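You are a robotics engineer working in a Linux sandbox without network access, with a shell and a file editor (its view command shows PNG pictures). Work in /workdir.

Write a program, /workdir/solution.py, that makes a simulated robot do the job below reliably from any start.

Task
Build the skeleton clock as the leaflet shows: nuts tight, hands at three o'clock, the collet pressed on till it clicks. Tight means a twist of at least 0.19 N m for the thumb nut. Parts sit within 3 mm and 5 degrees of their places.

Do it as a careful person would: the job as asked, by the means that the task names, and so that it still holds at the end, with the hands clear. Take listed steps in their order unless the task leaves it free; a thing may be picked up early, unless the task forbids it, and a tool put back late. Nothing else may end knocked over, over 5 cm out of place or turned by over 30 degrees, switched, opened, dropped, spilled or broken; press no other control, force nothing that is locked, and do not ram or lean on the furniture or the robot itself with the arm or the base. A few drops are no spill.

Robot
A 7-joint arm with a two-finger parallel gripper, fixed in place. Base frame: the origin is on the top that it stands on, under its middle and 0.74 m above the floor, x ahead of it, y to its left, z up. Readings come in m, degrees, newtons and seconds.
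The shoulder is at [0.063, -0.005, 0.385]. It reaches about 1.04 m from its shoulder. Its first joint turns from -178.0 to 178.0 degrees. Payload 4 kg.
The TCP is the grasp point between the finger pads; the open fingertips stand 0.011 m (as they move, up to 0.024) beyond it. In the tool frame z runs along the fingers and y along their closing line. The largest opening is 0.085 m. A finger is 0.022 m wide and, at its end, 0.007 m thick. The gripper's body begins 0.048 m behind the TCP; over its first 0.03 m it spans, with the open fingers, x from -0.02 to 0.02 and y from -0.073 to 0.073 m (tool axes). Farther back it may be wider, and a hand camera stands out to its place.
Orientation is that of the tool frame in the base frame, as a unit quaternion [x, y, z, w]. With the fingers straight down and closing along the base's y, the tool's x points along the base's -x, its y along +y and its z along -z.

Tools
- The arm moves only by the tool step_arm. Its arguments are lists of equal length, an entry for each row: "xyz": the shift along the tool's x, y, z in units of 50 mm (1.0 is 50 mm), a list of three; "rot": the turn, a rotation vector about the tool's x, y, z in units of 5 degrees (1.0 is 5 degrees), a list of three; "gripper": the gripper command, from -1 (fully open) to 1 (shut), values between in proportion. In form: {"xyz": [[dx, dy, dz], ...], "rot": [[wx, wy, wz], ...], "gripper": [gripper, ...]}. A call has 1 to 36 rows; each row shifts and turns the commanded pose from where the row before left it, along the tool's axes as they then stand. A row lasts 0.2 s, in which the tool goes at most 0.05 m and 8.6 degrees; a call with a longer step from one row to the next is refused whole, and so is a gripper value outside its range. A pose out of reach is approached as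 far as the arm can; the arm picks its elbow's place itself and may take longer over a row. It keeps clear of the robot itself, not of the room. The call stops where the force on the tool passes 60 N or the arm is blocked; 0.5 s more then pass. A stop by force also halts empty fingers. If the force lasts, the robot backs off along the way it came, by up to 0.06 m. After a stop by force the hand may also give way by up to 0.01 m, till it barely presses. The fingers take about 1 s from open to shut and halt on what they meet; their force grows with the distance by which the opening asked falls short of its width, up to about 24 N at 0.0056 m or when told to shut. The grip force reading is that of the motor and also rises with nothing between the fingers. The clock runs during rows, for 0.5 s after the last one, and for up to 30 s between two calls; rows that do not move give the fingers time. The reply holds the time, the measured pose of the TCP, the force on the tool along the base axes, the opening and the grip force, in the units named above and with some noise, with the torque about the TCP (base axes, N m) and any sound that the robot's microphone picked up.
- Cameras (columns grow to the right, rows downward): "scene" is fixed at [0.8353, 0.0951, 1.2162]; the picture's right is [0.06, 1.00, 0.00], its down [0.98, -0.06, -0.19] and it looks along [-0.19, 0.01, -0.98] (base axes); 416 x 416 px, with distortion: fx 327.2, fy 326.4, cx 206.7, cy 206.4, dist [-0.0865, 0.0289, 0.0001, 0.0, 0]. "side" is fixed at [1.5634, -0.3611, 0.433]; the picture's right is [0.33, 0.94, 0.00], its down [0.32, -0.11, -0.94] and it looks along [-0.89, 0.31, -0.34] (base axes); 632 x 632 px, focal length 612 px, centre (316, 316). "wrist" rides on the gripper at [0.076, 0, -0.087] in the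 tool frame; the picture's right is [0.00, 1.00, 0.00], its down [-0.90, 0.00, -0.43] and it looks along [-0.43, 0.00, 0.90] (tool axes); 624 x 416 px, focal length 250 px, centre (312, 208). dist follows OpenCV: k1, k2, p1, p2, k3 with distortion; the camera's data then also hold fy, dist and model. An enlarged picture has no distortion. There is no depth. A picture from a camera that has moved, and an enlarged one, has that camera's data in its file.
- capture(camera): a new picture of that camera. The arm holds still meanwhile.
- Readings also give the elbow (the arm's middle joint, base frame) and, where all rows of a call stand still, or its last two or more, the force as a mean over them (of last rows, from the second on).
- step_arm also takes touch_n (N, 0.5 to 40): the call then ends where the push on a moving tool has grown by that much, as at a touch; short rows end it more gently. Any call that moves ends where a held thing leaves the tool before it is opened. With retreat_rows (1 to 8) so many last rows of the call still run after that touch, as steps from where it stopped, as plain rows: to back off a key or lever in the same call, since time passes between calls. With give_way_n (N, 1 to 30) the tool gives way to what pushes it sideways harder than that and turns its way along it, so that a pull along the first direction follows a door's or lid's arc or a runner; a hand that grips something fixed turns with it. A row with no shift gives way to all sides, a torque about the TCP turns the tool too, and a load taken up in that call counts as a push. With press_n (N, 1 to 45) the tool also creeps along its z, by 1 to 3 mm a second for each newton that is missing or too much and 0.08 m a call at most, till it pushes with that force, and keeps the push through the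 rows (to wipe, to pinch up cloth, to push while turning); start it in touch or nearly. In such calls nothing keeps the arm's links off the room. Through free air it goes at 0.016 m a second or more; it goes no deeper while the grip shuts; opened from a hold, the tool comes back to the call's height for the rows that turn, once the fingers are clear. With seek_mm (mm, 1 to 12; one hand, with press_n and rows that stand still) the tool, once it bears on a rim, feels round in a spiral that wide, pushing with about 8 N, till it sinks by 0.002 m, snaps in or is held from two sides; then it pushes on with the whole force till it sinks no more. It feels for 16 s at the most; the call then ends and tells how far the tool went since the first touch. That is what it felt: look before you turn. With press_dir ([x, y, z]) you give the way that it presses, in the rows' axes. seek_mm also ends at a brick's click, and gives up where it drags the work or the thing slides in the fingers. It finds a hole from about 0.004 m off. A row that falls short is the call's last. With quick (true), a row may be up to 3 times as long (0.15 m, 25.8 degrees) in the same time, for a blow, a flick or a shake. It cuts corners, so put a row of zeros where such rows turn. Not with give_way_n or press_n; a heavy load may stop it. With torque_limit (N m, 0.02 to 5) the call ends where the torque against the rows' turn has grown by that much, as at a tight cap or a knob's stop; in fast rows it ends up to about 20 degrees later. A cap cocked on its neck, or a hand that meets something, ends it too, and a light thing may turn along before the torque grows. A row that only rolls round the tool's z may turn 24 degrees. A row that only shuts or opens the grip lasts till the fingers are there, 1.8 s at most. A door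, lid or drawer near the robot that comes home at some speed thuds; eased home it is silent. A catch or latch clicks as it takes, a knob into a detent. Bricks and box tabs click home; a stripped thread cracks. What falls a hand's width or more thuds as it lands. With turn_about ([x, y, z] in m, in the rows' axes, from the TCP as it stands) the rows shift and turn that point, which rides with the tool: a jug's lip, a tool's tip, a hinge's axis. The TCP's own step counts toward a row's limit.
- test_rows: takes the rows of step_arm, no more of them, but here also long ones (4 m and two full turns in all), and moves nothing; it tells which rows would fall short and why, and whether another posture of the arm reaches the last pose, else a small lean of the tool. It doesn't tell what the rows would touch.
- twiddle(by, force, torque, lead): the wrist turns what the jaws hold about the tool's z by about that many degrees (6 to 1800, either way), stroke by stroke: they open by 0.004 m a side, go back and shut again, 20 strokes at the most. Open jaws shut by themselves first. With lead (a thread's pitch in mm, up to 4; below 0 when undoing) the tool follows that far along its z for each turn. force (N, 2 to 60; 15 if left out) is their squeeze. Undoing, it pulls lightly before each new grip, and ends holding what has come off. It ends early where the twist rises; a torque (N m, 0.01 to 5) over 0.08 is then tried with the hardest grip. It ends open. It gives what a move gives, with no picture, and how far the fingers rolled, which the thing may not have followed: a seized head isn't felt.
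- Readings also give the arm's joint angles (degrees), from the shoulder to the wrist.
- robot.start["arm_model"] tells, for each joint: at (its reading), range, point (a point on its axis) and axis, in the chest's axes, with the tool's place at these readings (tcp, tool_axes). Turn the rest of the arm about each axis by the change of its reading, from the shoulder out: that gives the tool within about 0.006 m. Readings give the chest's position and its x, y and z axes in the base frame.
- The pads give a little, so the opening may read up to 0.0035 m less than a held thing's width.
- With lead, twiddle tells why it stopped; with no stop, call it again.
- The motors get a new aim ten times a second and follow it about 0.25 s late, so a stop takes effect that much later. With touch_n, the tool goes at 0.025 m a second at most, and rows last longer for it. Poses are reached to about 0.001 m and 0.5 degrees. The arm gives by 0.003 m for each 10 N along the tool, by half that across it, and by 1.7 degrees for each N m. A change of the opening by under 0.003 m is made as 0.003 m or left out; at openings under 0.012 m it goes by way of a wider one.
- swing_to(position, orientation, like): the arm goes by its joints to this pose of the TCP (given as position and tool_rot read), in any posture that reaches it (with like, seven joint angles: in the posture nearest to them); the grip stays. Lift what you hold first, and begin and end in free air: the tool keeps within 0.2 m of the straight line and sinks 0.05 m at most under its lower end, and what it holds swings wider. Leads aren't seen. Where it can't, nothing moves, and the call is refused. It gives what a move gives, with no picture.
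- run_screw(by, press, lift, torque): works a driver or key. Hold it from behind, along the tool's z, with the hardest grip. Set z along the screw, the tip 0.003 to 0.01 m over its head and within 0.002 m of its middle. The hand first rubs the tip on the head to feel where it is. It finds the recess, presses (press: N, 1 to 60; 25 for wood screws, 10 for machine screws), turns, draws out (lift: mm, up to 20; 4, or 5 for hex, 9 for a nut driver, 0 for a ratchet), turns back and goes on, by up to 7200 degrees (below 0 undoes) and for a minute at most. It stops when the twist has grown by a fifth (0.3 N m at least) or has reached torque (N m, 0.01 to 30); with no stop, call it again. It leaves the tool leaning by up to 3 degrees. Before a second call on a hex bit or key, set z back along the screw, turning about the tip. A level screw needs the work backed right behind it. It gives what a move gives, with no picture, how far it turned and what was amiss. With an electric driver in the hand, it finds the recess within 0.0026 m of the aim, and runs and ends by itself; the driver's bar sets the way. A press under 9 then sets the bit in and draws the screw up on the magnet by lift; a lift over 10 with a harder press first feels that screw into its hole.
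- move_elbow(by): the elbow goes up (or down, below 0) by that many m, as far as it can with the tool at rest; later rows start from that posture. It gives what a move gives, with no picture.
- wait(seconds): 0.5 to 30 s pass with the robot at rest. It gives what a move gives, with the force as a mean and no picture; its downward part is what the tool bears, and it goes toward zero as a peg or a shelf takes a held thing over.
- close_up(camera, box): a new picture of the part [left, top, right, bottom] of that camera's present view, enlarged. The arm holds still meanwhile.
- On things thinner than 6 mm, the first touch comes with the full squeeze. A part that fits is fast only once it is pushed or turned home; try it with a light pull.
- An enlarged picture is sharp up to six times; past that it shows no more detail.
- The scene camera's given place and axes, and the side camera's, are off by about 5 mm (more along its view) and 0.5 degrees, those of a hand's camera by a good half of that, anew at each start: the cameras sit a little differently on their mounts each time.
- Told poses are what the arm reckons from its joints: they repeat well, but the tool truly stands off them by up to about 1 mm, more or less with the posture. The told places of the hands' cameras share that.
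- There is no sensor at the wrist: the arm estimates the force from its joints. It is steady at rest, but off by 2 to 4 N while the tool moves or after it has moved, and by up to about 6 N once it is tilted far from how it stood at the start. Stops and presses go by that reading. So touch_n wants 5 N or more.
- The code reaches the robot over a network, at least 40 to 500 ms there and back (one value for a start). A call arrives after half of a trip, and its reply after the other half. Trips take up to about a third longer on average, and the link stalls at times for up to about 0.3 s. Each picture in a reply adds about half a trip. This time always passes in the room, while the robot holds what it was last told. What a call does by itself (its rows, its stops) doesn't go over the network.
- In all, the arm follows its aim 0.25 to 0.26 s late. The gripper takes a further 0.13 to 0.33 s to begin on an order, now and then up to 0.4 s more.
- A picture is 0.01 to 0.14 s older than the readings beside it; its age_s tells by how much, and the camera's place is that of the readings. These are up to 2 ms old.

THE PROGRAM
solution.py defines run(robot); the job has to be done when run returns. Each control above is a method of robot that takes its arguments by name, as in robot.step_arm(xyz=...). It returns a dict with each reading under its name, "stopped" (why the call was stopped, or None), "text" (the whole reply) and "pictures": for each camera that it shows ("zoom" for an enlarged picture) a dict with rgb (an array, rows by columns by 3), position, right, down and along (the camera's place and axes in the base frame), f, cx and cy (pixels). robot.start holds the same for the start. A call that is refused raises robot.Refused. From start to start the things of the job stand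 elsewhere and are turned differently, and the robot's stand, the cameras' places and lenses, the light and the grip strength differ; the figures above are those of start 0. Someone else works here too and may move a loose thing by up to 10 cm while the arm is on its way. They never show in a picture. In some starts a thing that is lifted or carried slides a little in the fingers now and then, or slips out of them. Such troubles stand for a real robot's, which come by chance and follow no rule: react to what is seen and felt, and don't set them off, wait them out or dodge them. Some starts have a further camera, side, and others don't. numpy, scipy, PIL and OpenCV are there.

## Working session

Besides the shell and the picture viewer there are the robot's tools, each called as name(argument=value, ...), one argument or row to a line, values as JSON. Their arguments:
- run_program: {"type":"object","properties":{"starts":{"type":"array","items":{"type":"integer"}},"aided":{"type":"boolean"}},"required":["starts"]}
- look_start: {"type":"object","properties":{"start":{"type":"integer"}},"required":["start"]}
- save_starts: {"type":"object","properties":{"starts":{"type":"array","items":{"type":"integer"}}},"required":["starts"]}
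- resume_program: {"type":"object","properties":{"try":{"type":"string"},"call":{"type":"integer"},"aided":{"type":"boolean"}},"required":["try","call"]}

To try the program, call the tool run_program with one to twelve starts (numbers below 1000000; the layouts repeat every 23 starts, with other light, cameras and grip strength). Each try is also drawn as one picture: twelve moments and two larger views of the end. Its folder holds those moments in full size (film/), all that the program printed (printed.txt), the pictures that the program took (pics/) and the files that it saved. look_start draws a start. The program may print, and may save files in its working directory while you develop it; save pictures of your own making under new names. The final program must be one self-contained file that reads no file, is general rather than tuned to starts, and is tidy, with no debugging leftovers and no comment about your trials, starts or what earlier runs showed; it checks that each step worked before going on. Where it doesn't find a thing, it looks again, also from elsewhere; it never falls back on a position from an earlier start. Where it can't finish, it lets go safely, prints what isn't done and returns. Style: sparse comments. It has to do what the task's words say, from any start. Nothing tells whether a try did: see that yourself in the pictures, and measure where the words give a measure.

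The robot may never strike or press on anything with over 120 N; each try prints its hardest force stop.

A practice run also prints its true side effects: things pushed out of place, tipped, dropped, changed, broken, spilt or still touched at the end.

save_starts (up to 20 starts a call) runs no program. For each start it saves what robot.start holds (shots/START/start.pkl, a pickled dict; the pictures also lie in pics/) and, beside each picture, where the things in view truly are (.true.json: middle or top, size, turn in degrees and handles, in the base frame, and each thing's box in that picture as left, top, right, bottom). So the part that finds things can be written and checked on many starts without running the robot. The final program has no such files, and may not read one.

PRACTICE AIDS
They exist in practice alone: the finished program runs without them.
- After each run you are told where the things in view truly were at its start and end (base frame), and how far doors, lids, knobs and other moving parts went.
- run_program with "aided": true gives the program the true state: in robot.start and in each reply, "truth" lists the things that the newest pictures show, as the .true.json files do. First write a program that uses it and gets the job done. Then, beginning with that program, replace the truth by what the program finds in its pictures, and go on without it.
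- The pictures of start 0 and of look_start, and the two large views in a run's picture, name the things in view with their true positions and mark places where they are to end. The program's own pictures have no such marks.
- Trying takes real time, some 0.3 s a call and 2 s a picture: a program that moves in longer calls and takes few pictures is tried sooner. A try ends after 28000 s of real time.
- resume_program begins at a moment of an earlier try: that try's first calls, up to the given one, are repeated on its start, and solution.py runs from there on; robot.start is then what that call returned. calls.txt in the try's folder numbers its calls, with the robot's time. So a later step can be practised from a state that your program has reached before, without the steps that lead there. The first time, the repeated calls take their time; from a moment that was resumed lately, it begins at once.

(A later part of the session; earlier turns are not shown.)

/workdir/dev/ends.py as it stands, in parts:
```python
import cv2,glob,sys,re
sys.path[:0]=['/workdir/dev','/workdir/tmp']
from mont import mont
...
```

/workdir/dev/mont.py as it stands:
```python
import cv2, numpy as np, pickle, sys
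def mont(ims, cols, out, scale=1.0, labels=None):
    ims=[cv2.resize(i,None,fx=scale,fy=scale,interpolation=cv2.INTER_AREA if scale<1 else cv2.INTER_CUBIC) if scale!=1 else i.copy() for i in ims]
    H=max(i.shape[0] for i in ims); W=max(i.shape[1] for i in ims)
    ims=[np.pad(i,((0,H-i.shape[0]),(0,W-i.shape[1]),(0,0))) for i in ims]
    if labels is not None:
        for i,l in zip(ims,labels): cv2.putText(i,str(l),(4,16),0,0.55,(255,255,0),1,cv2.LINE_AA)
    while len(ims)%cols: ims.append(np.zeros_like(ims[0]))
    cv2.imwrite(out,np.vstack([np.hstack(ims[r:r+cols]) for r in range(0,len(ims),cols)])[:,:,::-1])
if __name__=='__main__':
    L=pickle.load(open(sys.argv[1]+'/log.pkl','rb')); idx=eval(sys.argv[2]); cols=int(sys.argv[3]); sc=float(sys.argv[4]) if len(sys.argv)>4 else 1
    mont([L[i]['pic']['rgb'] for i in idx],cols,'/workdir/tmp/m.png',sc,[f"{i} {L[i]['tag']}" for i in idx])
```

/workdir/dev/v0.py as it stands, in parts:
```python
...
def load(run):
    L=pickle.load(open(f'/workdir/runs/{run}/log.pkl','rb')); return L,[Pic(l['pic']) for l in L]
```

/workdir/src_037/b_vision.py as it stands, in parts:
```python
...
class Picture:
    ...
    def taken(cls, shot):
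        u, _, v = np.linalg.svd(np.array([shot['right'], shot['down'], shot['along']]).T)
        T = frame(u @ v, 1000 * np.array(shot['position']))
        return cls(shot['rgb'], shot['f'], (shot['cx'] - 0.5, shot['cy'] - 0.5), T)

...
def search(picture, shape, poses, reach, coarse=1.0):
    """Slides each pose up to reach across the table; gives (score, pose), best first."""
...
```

```bash
cd /workdir; cat > dev/nuts.py <<'E'
import cv2,glob,json,re,sys,numpy as np
sys.path[:0]=['/workdir/dev','/workdir/tmp']
from mont import mont
P={
'038_start124':[(0.647,-0.153),(0.565,-0.235),(0.528,-0.032),(0.445,-0.114)],
'038_start125':[(0.667,-0.127),(0.536,-0.019),(0.462,-0.109),(0.593,-0.217)],
'038_start126':[(0.482,0.043),(0.557,-0.149),(0.416,-0.054),(0.623,-0.054)],
'038_start127':[(0.627,-0.025),(0.475,0.052),(0.575,-0.127),(0.423,-0.052)]}
ims=[]
for r,ps in P.items():
    fs=sorted(glob.glob(f'runs/{r}/pics/*.json'),key=lambda f:-int(re.search(r'/(\d+)_',f)[1]))
    for p in ps:
        for f in fs:
            c=json.load(open(f))
            d=np.array([*p,0.075])-c['position']; z=d@c['along']
            if z<0.05 or c['f']/z<1500: continue
            u=c['cx']+c['f']*(d@c['right'])/z; v=c['cy']+c['f']*(d@c['down'])/z
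            im=cv2.imread(f[:-5]+'.png'); h=int(0.018*c['f']/z)
            if h<u<im.shape[1]-h and h<v<im.shape[0]-h:
                k=cv2.resize(im[int(v)-h:int(v)+h,int(u)-h:int(u)+h,::-1],(240,240),interpolation=cv2.INTER_CUBIC)
                cv2.putText(k,r[-3:]+' '+f.split('/')[-1][:3],(5,20),0,0.6,(255,0,255),2); ims.append(k); break
        else: ims.append(np.zeros((240,240,3),np.uint8))
mont(ims,4,'tmp/m.png')
E
python3 dev/nuts.py; sed -n 195,330p src/f_job.py
```

```text
        grasp.tries, self.slate.doubt = grasp.tries + 1, 1.0
        arm.shift(z=max(step.top + 8 - step.seat[2, 3] - rest - left()[2], 0), step=10)
        raise Setback(f'the {thing.name} did not go down')

    def tighten(self):
        """Runs the nut down its thread till the twist rises, then turns it tight; tells whether it did."""
        arm, twist = self.arm, 0
        for _ in range(5):
            arm.straighten()
            twist = arm.twiddle(1800, 0.25)
            if arm.reply['stopped']:
                break
        return twist > 0 and max(twist, arm.twiddle(45, 0.32)) >= TIGHT

    def press(self, thing):
        """Presses the collet on with the shut fingertips; tells whether it clicked."""
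        arm = self.arm
        top = carry(thing.T, (0, 0, COLLET_TOP))
        arm.opening = 0
        above = tool_at(top + (fingertip(0) + 6) * UP, azimuth(top) + heading_of(arm.T), 0)
        self.travel(above)
        arm.settle(above)
        arm.lower(14, step=2)
        clicked = any(arm.press(force) for force in (16, 26, 36))
        arm.opening = 40
        arm.shift(z=30, step=12, rest=2)
        return clicked

    def confirm(self, thing, step):
        """Looks whether the thing sits at its place."""
        thing.doubt = 1.5
        picture = self.look(thing.middle, thing.shape.radius + 20)
        seat = self.slate.T @ step.seat @ rz(yaw(self.offset(thing, step)))
        options = []
        for T, trust in ((thing.T, 1.0), (seat, 1.06), (at(z=7) @ seat, 0.95)):
            T = fit([picture], thing.shape, T, freedom((0.4, 0.4, 0.15), (0.5, 0.5, 5)), 0.8)
            options.append((trust * rate([picture], thing.shape, T), T))
        score, thing.T = max(options, key=itemgetter(0))
        return score > 0.7 * plain(thing.name) and self.seated(thing, step)

    def fasten(self, thing, step):
        """Finishes a part that is on its pin and lets go."""
        fast = self.tighten() if thing.name == 'nut' else True
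        if self.grasp:
            self.release()
        if thing.name == 'collet':
            fast = self.press(thing) or thing.trouble > 1
        if self.confirm(thing, step) and fast:
            self.accept(thing)
        else:
            self.slate.doubt = 1.0

    def accept(self, thing):
        thing.fitted, thing.doubt = True, 0.3
        self.bumps, self.barred = [], []

    # -- the steps

    def review(self, pictures):
        """Takes back the steps of the hands if these have been knocked."""
        for step in STEPS[:-len(self.left)][::-1]:
            if not step.name.endswith('hand'):
                break
            hand = next(thing for thing in self.things if thing.name == step.name and thing.fitted)
            hand.T = fit(pictures, hand.shape, hand.T, UPRIGHT)
            if rate(pictures, hand.shape, hand.T) > plain(hand.name) and self.seated(hand, step):
                break
            hand.fitted, hand.doubt = False, 15.0

    def advance(self):
        """Makes one go at the next step."""
        if self.slate is None or self.spots is None:
            self.survey()
        if self.slate.doubt:
            self.review(self.calibrate())
        step = self.left[0]
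        if self.grasp is None:
            if self.missing and self.surveys < 2:
                self.survey()
            thing, pictures = self.find(step.name, carry(self.slate.T, step.seat[:3, 3]))
            if self.seated(thing, step) and thing.name not in LANDING:
                return self.accept(thing)
            if thing.name == 'collet' and self.on_pin(thing, step):
                return self.fasten(thing, step)
            self.take(self.examine(thing, step, pictures))
            if thing.name == 'nut' and self.on_pin(thing, step):
                return self.fasten(thing, step)
            self.lift()
        grasp = self.grasp
        if not grasp.aside and (grasp.thing.name != step.name or grasp.tries > 1 or not self.align(step)):
            grasp.aside, grasp.goal = True, None
        if grasp.aside:
            self.set_down()
            grasp.thing.trouble = 0
        else:
            self.insert(step)
            self.fasten(grasp.thing, step)

    def build(self):
        goes = Counter()
        while self.left and goes[len(self.left)] < self.ATTEMPTS:
            goes[len(self.left)] += 1
            try:
                self.advance()
            except (Setback, self.arm.robot.Refused, *MISREADINGS) as setback:
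                print(f'Setback at {self.arm.reply["time_s"]:.0f} s: {setback}')
            except Missing as missing:
                print(f'Giving up: {missing}')
                break

    def stand_back(self):
        for _ in range(5):
            with suppress(Setback, self.arm.robot.Refused, *MISREADINGS):
                if self.grasp:
                    self.grasp.goal = None
                    self.set_down()
                self.travel(from_polar(azimuth(self.arm.T[:, 3]), 330, 380))
                return
        if self.grasp:
            self.arm.lower(self.arm.T[2, 3])
            self.arm.grip(self.grasp.opening)
            self.arm.shift(z=60, step=12)
```

View /workdir/tmp/m.png

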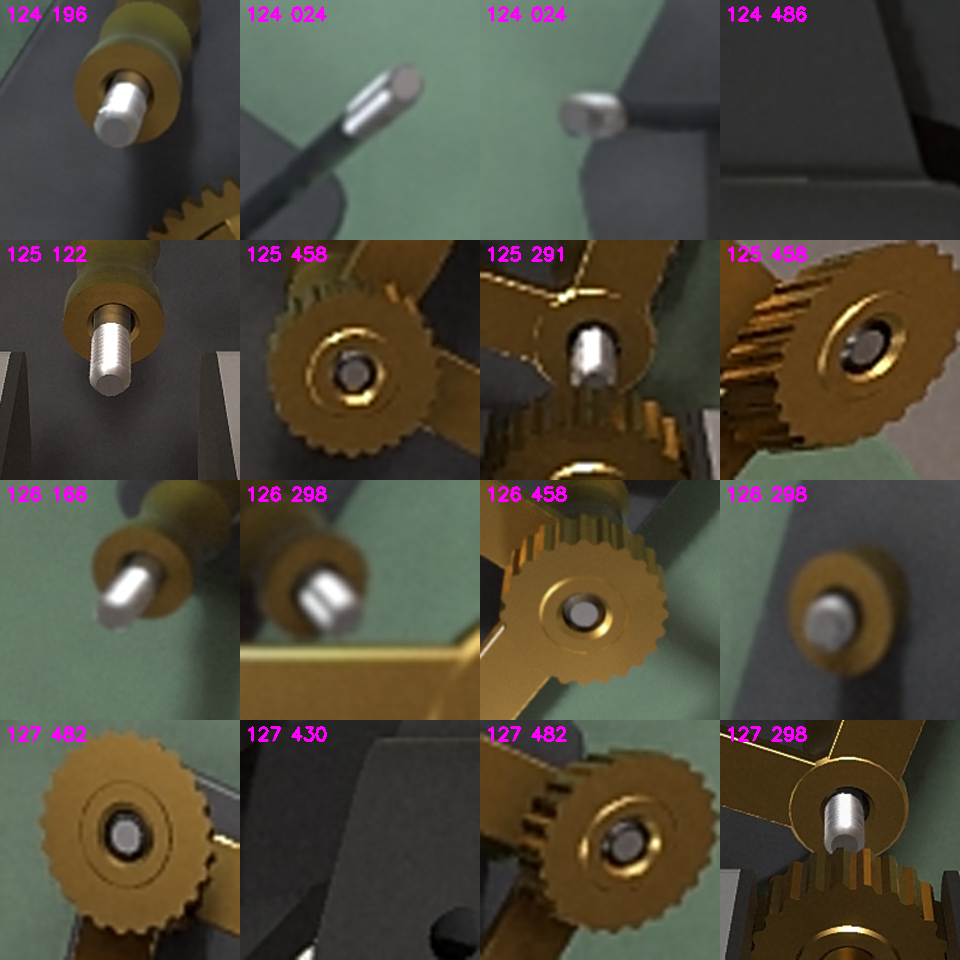

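```bash
cd /workdir; grep -c close_up runs/038_start124/calls.txt; grep -c capture runs/038_start124/calls.txt; ls runs/038_start124/pics/*.png | xargs -n1 basename | tr '\n' ' '; echo; for r in runs/037_* runs/038_*; do echo $r twiddles $(grep -c twiddle $r/calls.txt); done
python3 - <<'E'
import cv2,glob,sys,re,json,numpy as np
sys.path[:0]=['/workdir/dev','/workdir/tmp']
from mont import mont
ims=[]
r='runs/038_start124'
fs=sorted(glob.glob(r+'/pics/*.png'),key=lambda f:int(re.search(r'/(\d+)_',f)[1]))
for f in fs[-42:]:
    im=cv2.resize(cv2.imread(f)[:,:,::-1],(270,180),interpolation=cv2.INTER_AREA); cv2.putText(im,f.split('/')[-1][:3],(5,20),0,0.6,(255,0,255),2); ims.append(im)
mont(ims,7,'tmp/m.png')
E
```

```text
132
0
000_scene.png 000_side.png 000_wrist.png 007_zoom.png 008_zoom.png 009_zoom.png 010_zoom.png 011_zoom.png 012_zoom.png 013_zoom.png 014_zoom.png 015_zoom.png 018_zoom.png 020_zoom.png 024_zoom.png 027_zoom.png 029_zoom.png 032_zoom.png 035_zoom.png 037_zoom.png 045_zoom.png 046_zoom.png 053_zoom.png 055_zoom.png 058_zoom.png 069_zoom.png 070_zoom.png 078_zoom.png 081_zoom.png 083_zoom.png 093_zoom.png 094_zoom.png 102_zoom.png 104_zoom.png 107_zoom.png 115_zoom.png 116_zoom.png 124_zoom.png 126_zoom.png 128_zoom.png 139_zoom.png 140_zoom.png 145_zoom.png 148_zoom.png 150_zoom.png 158_zoom.png 159_zoom.png 164_zoom.png 167_zoom.png 169_zoom.png 175_zoom.png 177_zoom.png 184_zoom.png 187_zoom.png 189_zoom.png 191_zoom.png 193_zoom.png 196_zoom.png 198_zoom.png 201_zoom.png 215_zoom.png 223_zoom.png 232_zoom.png 241_zoom.png 244_zoom.png 246_zoom.png 253_zoom.png 260_zoom.png 262_zoom.png 264_zoom.png 272_zoom.png 273_zoom.png 279_zoom.png 281_zoom.png 284_zoom.png 293_zoom.png 294_zoom.png 301_zoom.png 304_zoom.png 306_zoom.png 312_zoom.png 313_zoom.png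 319_zoom.png 322_zoom.png 324_zoom.png 326_zoom.png 332_zoom.png 333_zoom.png 341_zoom.png 343_zoom.png 345_zoom.png 351_zoom.png 352_zoom.png 368_zoom.png 372_zoom.png 375_zoom.png 382_zoom.png 383_zoom.png 396_zoom.png 400_zoom.png 402_zoom.png 410_zoom.png 412_zoom.png 419_zoom.png 420_zoom.png 435_zoom.png 437_zoom.png 439_zoom.png 441_zoom.png 447_zoom.png 448_zoom.png 463_zoom.png 468_zoom.png 470_zoom.png 472_zoom.png 478_zoom.png 479_zoom.png 486_zoom.png 488_zoom.png 490_zoom.png 501_zoom.png 502_zoom.png 509_zoom.png 512_zoom.png 514_zoom.png 516_zoom.png 524_zoom.png 525_zoom.png 532_zoom.png 534_zoom.png 536_zoom.png 538_zoom.png 545_zoom.png 546_zoom.png 558_zoom.png 
runs/037_start118 twiddles 16
runs/037_start119 twiddles 17
runs/037_start120 twiddles 17
runs/037_start121 twiddles 18
runs/037_start122 twiddles 16
runs/037_start123 twiddles 16
runs/038_start124 twiddles 18
runs/038_start125 twiddles 18
runs/038_start126 twiddles 18
runs/038_start127 twiddles 16
```

View /workdir/tmp/m.png

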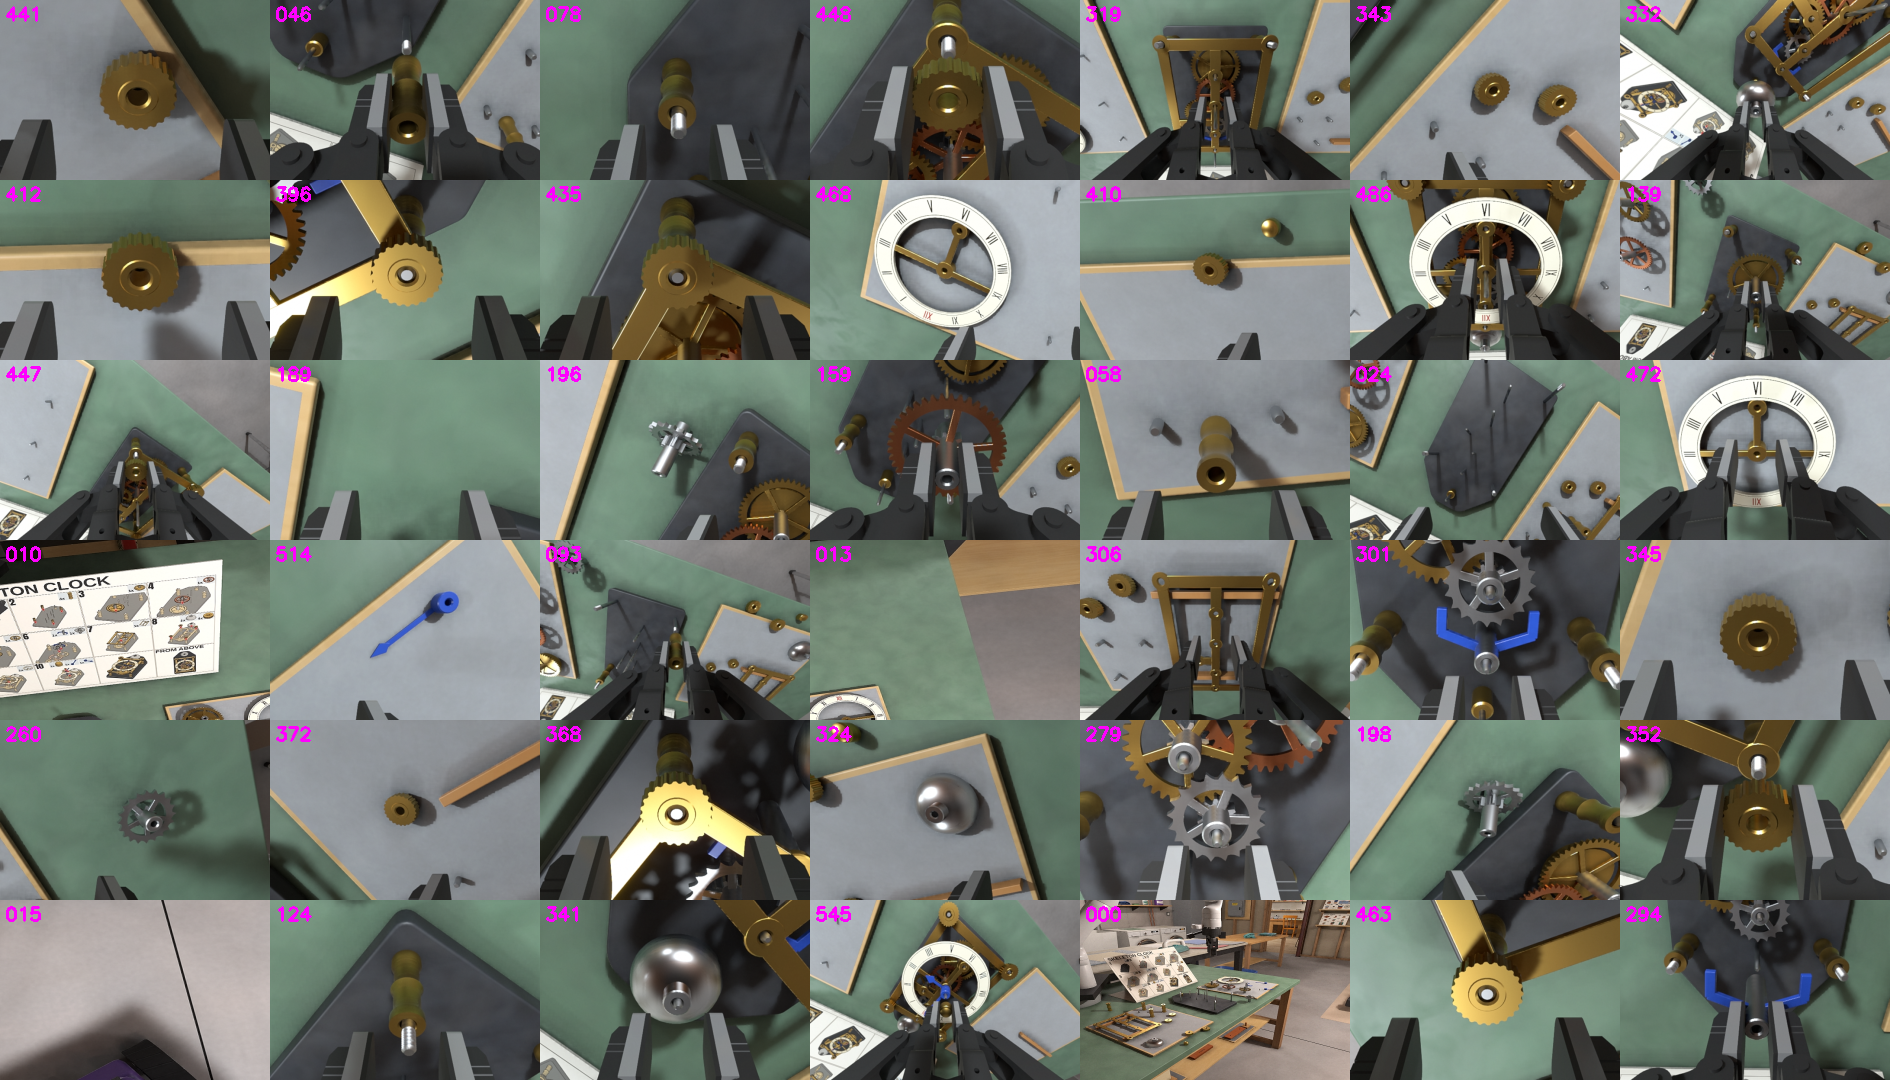

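```bash
cd /workdir; python3 - <<'E'
import cv2,glob,sys,re,os,numpy as np
sys.path[:0]=['/workdir/dev','/workdir/tmp']
from mont import mont
ims=[]
for r in sorted(glob.glob('runs/037_*')+glob.glob('runs/038_*')):
    fs=sorted(glob.glob(r+'/pics/*_zoom.png'),key=lambda f:int(os.path.basename(f)[:3]))
    k=-1; tw=False; got=[]
    for l in open(r+'/calls.txt'):
        if 'twiddle' in l: tw=True
        if 'close_up' in l:
            k+=1
            if tw: got.append(fs[k])
            tw=False
    print(r,len(fs),k+1,[os.path.basename(g)[:3] for g in got])
    for f in got:
        im=cv2.resize(cv2.imread(f)[:,104:520,::-1],(210,210),interpolation=cv2.INTER_AREA); cv2.putText(im,r[-3:]+' '+os.path.basename(f)[:3],(5,20),0,0.6,(255,0,255),2); ims.append(im)
mont(ims,8,'tmp/m.png')
E
grep -n "TIGHT" src/*.py; grep -n -A22 "def twiddle" src/c_arm.py; grep -n -A14 "def press" src/c_arm.py; cat src/z_run.py
```

```text
runs/037_start118 122 122 ['319', '347', '378', '454']
runs/037_start119 120 120 ['310', '338', '365', '420']
runs/037_start120 120 120 ['308', '337', '360', '389']
runs/037_start121 111 111 ['300', '333', '363', '390']
runs/037_start122 150 150 ['331', '358', '383', '410', '436']
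runs/037_start123 114 114 ['305', '332', '363', '392']
runs/038_start124 132 132 ['368', '396', '435', '463']
runs/038_start125 132 132 ['310', '339', '372', '450', '474']
runs/038_start126 128 128 ['368', '397', '426', '458']
runs/038_start127 119 119 ['313', '355', '385', '411']
src/f_job.py:6:TIGHT = 0.2  # N m
src/f_job.py:207:        return twist > 0 and max(twist, arm.twiddle(45, 0.32)) >= TIGHT
237:    def twiddle(self, angle, torque):
238-        """Screws a nut on; gives the twist that stopped it, or 0."""
239-        self.note(self.robot.twiddle(by=angle, force=15, torque=torque, lead=1.0))
240-        self.opening = self.width
241-        reason = self.reply['stopped'] or ''
242-        felt = re.search(r'about (\d+\.?\d*) N m', reason)
243-        return float(felt[1]) if felt else torque * ('torque asked' in reason)
244-
245-    def grip(self, opening):
246-        self.opening = opening
247-        self.shift()
248-
249-    def look(self, point=None, half=None):
250-        """A picture from the hand, enlarged to show about half mm around point."""
251-        box = np.array([0, 0, 624, 416])
252-        if point is not None:
253-            view = Picture(np.zeros((1, 1, 3)), 250, (312, 208), self.T @ MOUNT)
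254-            size = np.clip(half * view.f / max(view.depth(point), 30), 42, 208) * np.array([1.5, 1])
255-            middle = np.clip(view.project(point), size, box[2:] - size)
256-            box = np.round(np.r_[middle - size, middle + size])
257-        picture = Picture.taken(self.robot.close_up(camera='wrist', box=[int(v) for v in box])['pictures']['zoom'])
258-        self.T = picture.T @ inv(MOUNT)
259-        self.skews.append(self.T[:3, 3] - 1000 * np.array(self.reply['position']))
232:    def press(self, force):
233-        """Pushes along the fingers; tells whether something clicked."""
234-        self.shift(rest=8, press_n=force)
235-        return any(sound in str(self.reply.get('heard')) for sound in ('click', 'snap'))
236-
237-    def twiddle(self, angle, torque):
238-        """Screws a nut on; gives the twist that stopped it, or 0."""
239-        self.note(self.robot.twiddle(by=angle, force=15, torque=torque, lead=1.0))
240-        self.opening = self.width
241-        reason = self.reply['stopped'] or ''
242-        felt = re.search(r'about (\d+\.?\d*) N m', reason)
243-        return float(felt[1]) if felt else torque * ('torque asked' in reason)
244-
245-    def grip(self, opening):
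246-        self.opening = opening


def run(robot):
    job = Job(robot)
    job.build()
    job.stand_back()
    if job.left:
        print('Not done:', ', '.join(step.name for step in job.left))
```

View /workdir/tmp/m.png

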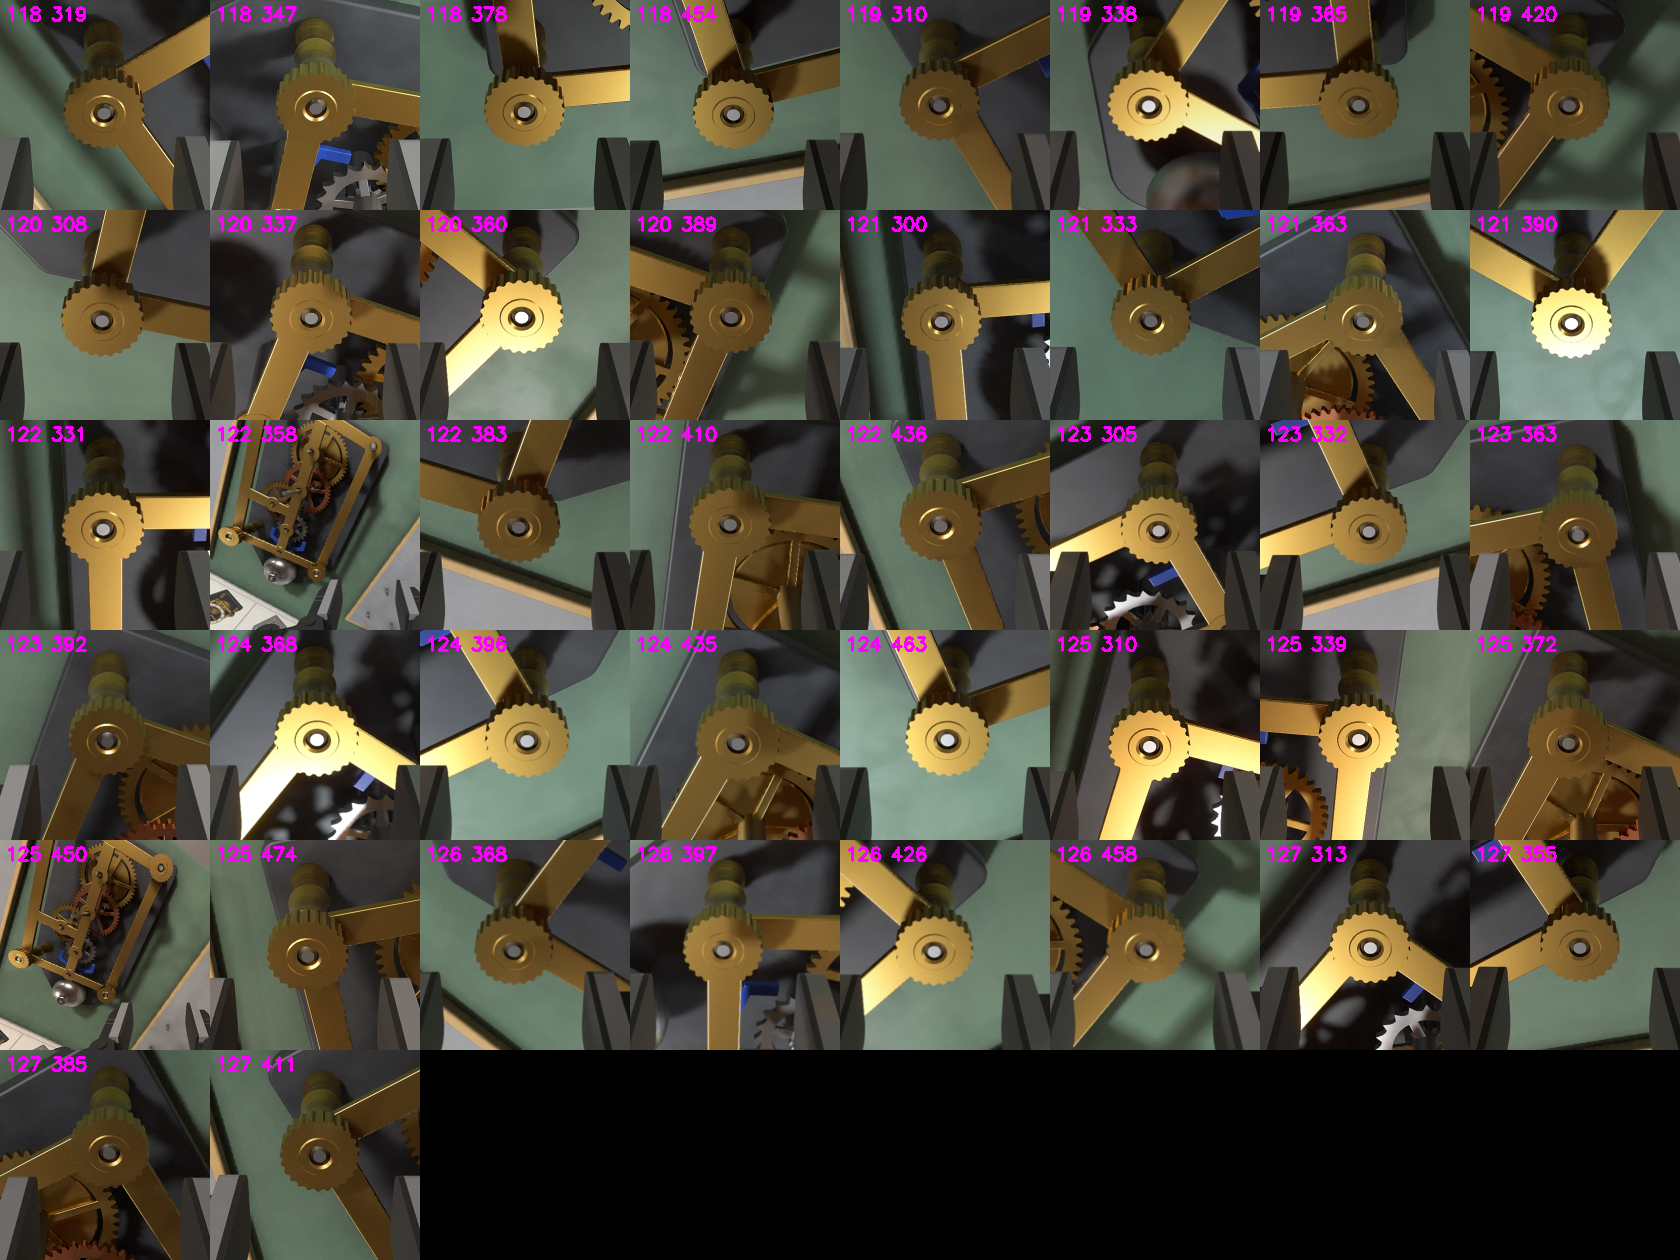

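```bash
cd /workdir; grep -n "trouble" src/*.py; for r in runs/037_* runs/038_*; do echo "== $r"; tail -32 $r/calls.txt | awk '{printf "%s:%s ", $2, substr($4,1,1)} END{print ""}'; done; grep -nE "open\(|pickle|truth|np\.load|imwrite|\.save\(" solution.py; python3 -m pyflakes solution.py 2>/dev/null | head
```

```text
src/d_plan.py:54:        self.fitted, self.moved, self.trouble = False, False, 0
src/e_bench.py:307:                thing = min(self.named(name), key=lambda t: flat(t.middle - seat) * (1 + t.trouble))
src/e_bench.py:308:                thing.trouble += 1
src/e_bench.py:400:        options += [(thing.name, thing.T)] * (thing.trouble > 1)
src/e_bench.py:402:        disturbed = lean(thing.T) > 7 or thing.moved or thing.trouble > 1
src/f_job.py:56:            if thing.trouble > 2:
src/f_job.py:241:            fast = self.press(thing) or thing.trouble > 1
src/f_job.py:288:            grasp.thing.trouble = 0
== runs/037_start118
1684.0:c 1688.8:s 1689.0:c 1693.2:s 1693.4:c 1699.8:s 1700.0:c 1702.1:s 1703.3:s 1705.0:s 1706.5:s 1707.8:s 1714.4:s 1714.5:c 1714.9:c 1717.3:s 1718.6:s 1719.9:s 1721.7:s 1722.9:s 1724.7:s 1726.5:s 1729.9:s 1731.2:s 1732.5:s 1733.8:s 1736.0:s 1737.6:s 1740.1:s 1741.8:s 1741.9:c 1745.8:s 
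== runs/037_start119
1739.5:s 1741.5:s 1743.4:s 1743.8:c 1746.3:m 1750.6:s 1753.1:s 1753.6:c 1757.8:s 1758.3:c 1768.2:s 1768.6:c 1772.0:s 1773.9:s 1775.4:s 1777.0:s 1778.5:s 1783.3:s 1786.6:s 1787.0:c 1787.6:c 1789.9:s 1792.0:s 1793.9:s 1795.8:s 1798.8:s 1801.0:s 1802.7:s 1805.4:s 1807.3:s 1807.7:c 1811.7:s 
== runs/037_start120
1621.9:s 1623.5:s 1625.1:s 1625.2:c 1630.2:s 1632.1:s 1632.2:c 1635.5:s 1635.6:c 1641.6:s 1641.7:c 1643.5:s 1645.1:s 1646.3:s 1647.5:s 1654.2:s 1654.3:c 1654.5:c 1656.5:s 1657.7:s 1659.0:s 1660.8:s 1662.3:s 1664.1:s 1666.5:s 1668.4:s 1669.8:s 1672.2:s 1674.6:s 1676.2:s 1676.3:c 1679.7:s 
== runs/037_start121
1571.5:s 1573.2:s 1575.0:s 1575.2:c 1579.3:s 1579.4:c 1583.2:s 1583.3:c 1588.2:m 1591.5:s 1591.6:c 1594.3:s 1596.0:s 1597.3:s 1598.5:s 1604.1:s 1604.2:c 1604.5:c 1606.5:s 1608.4:s 1610.4:s 1612.2:s 1614.5:s 1615.8:s 1617.1:s 1618.3:s 1620.3:s 1621.8:s 1624.2:s 1625.9:s 1626.0:c 1629.5:s 
== runs/037_start122
1926.5:s 1926.5:c 1932.1:s 1932.2:c 1934.2:s 1935.4:s 1937.0:s 1938.1:s 1939.3:s 1940.4:s 1941.8:s 1943.0:s 1948.8:s 1948.8:c 1949.0:c 1951.0:s 1952.2:s 1953.4:s 1955.2:s 1956.3:s 1958.1:s 1960.3:s 1961.5:s 1962.6:s 1963.8:s 1965.8:s 1967.2:s 1969.5:s 1971.9:s 1973.5:s 1973.5:c 1977.5:s 
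== runs/037_start123
1517.0:s 1518.6:s 1518.7:c 1522.9:s 1523.0:c 1527.8:s 1527.9:c 1535.4:s 1535.4:c 1538.5:s 1539.7:s 1541.3:s 1542.7:s 1543.8:s 1549.5:s 1549.5:c 1549.7:c 1551.7:s 1553.3:s 1554.5:s 1556.0:s 1558.4:s 1559.6:s 1560.8:s 1562.0:s 1564.0:s 1565.5:s 1567.8:s 1570.2:s 1571.8:s 1571.9:c 1575.6:s 
== runs/038_start124
1859.8:s 1861.2:s 1863.8:s 1865.6:s 1867.3:s 1867.6:c 1872.2:s 1872.5:c 1876.5:s 1876.9:c 1882.6:s 1882.9:c 1885.3:s 1887.1:s 1888.5:s 1889.8:s 1896.2:s 1896.5:c 1896.9:c 1899.4:s 1900.7:s 1902.1:s 1904.1:s 1905.4:s 1907.2:s 1909.6:s 1911.8:s 1913.4:s 1916.2:s 1917.9:s 1918.2:c 1922.2:s 
== runs/038_start125
1811.6:s 1812.8:s 1815.3:s 1817.3:s 1819.0:s 1819.1:c 1823.3:s 1823.4:c 1827.1:s 1827.2:c 1833.7:s 1833.8:c 1836.8:s 1838.4:s 1839.8:s 1841.0:s 1847.1:s 1847.3:c 1847.5:c 1849.8:s 1851.0:s 1852.2:s 1854.1:s 1855.5:s 1857.1:s 1859.4:s 1861.5:s 1863.0:s 1865.4:s 1867.1:s 1867.2:c 1871.3:s 
== runs/038_start126
1794.6:s 1794.7:c 1798.3:s 1798.4:c 1804.3:s 1804.5:c 1806.7:s 1807.9:s 1809.2:s 1810.5:s 1812.1:s 1813.5:s 1814.8:s 1821.5:s 1821.7:c 1821.9:c 1824.1:s 1825.3:s 1827.1:s 1828.3:s 1830.0:s 1831.6:s 1834.1:s 1835.3:s 1836.6:s 1837.9:s 1840.0:s 1841.4:s 1843.8:s 1845.5:s 1845.7:c 1849.4:s 
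== runs/038_start127
1531.4:s 1531.6:c 1535.9:s 1536.0:c 1539.6:s 1539.7:c 1544.5:s 1544.6:c 1546.4:s 1548.0:s 1549.2:s 1550.5:s 1551.7:s 1553.1:s 1554.4:s 1561.1:s 1561.2:c 1561.4:c 1563.5:s 1564.7:s 1566.0:s 1567.8:s 1569.0:s 1570.9:s 1573.6:s 1575.6:s 1577.0:s 1579.4:s 1581.8:s 1583.4:s 1583.5:c 1587.2:s 
```

```bash
cd /workdir; grep -H . runs/037_*/printed.txt runs/038_*/printed.txt; md5sum solution.py
```

```text
runs/037_start119/printed.txt:Setback at 1269 s: the nut slipped out
runs/037_start120/printed.txt:Setback at 1478 s: the slate seems to have moved
runs/037_start122/printed.txt:Setback at 882 s: the nut slipped out
runs/037_start122/printed.txt:Setback at 1650 s: the minute hand slipped out
runs/037_start122/printed.txt:Setback at 1687 s: the views of the minute hand disagree
runs/037_start122/printed.txt:Setback at 1718 s: the fingers met something beside the minute hand
runs/037_start122/printed.txt:Setback at 1735 s: no way to take the minute hand
runs/038_start124/printed.txt:Setback at 334 s: the views of the escape gear disagree
runs/038_start124/printed.txt:Setback at 472 s: no rest for the escape gear here
runs/038_start124/printed.txt:Setback at 487 s: no rest for the escape gear here
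runs/038_start124/printed.txt:Setback at 1244 s: the nut slipped out
runs/038_start125/printed.txt:Setback at 1232 s: the nut slipped out
runs/038_start125/printed.txt:Setback at 1346 s: the nut slipped out
runs/038_start125/printed.txt:Setback at 1585 s: the nut slipped out
runs/038_start126/printed.txt:Setback at 498 s: the slate seems to have moved
runs/038_start127/printed.txt:Setback at 728 s: the nut slipped out
8c1aed995e994877e246a0ed3f63672c  solution.py
```

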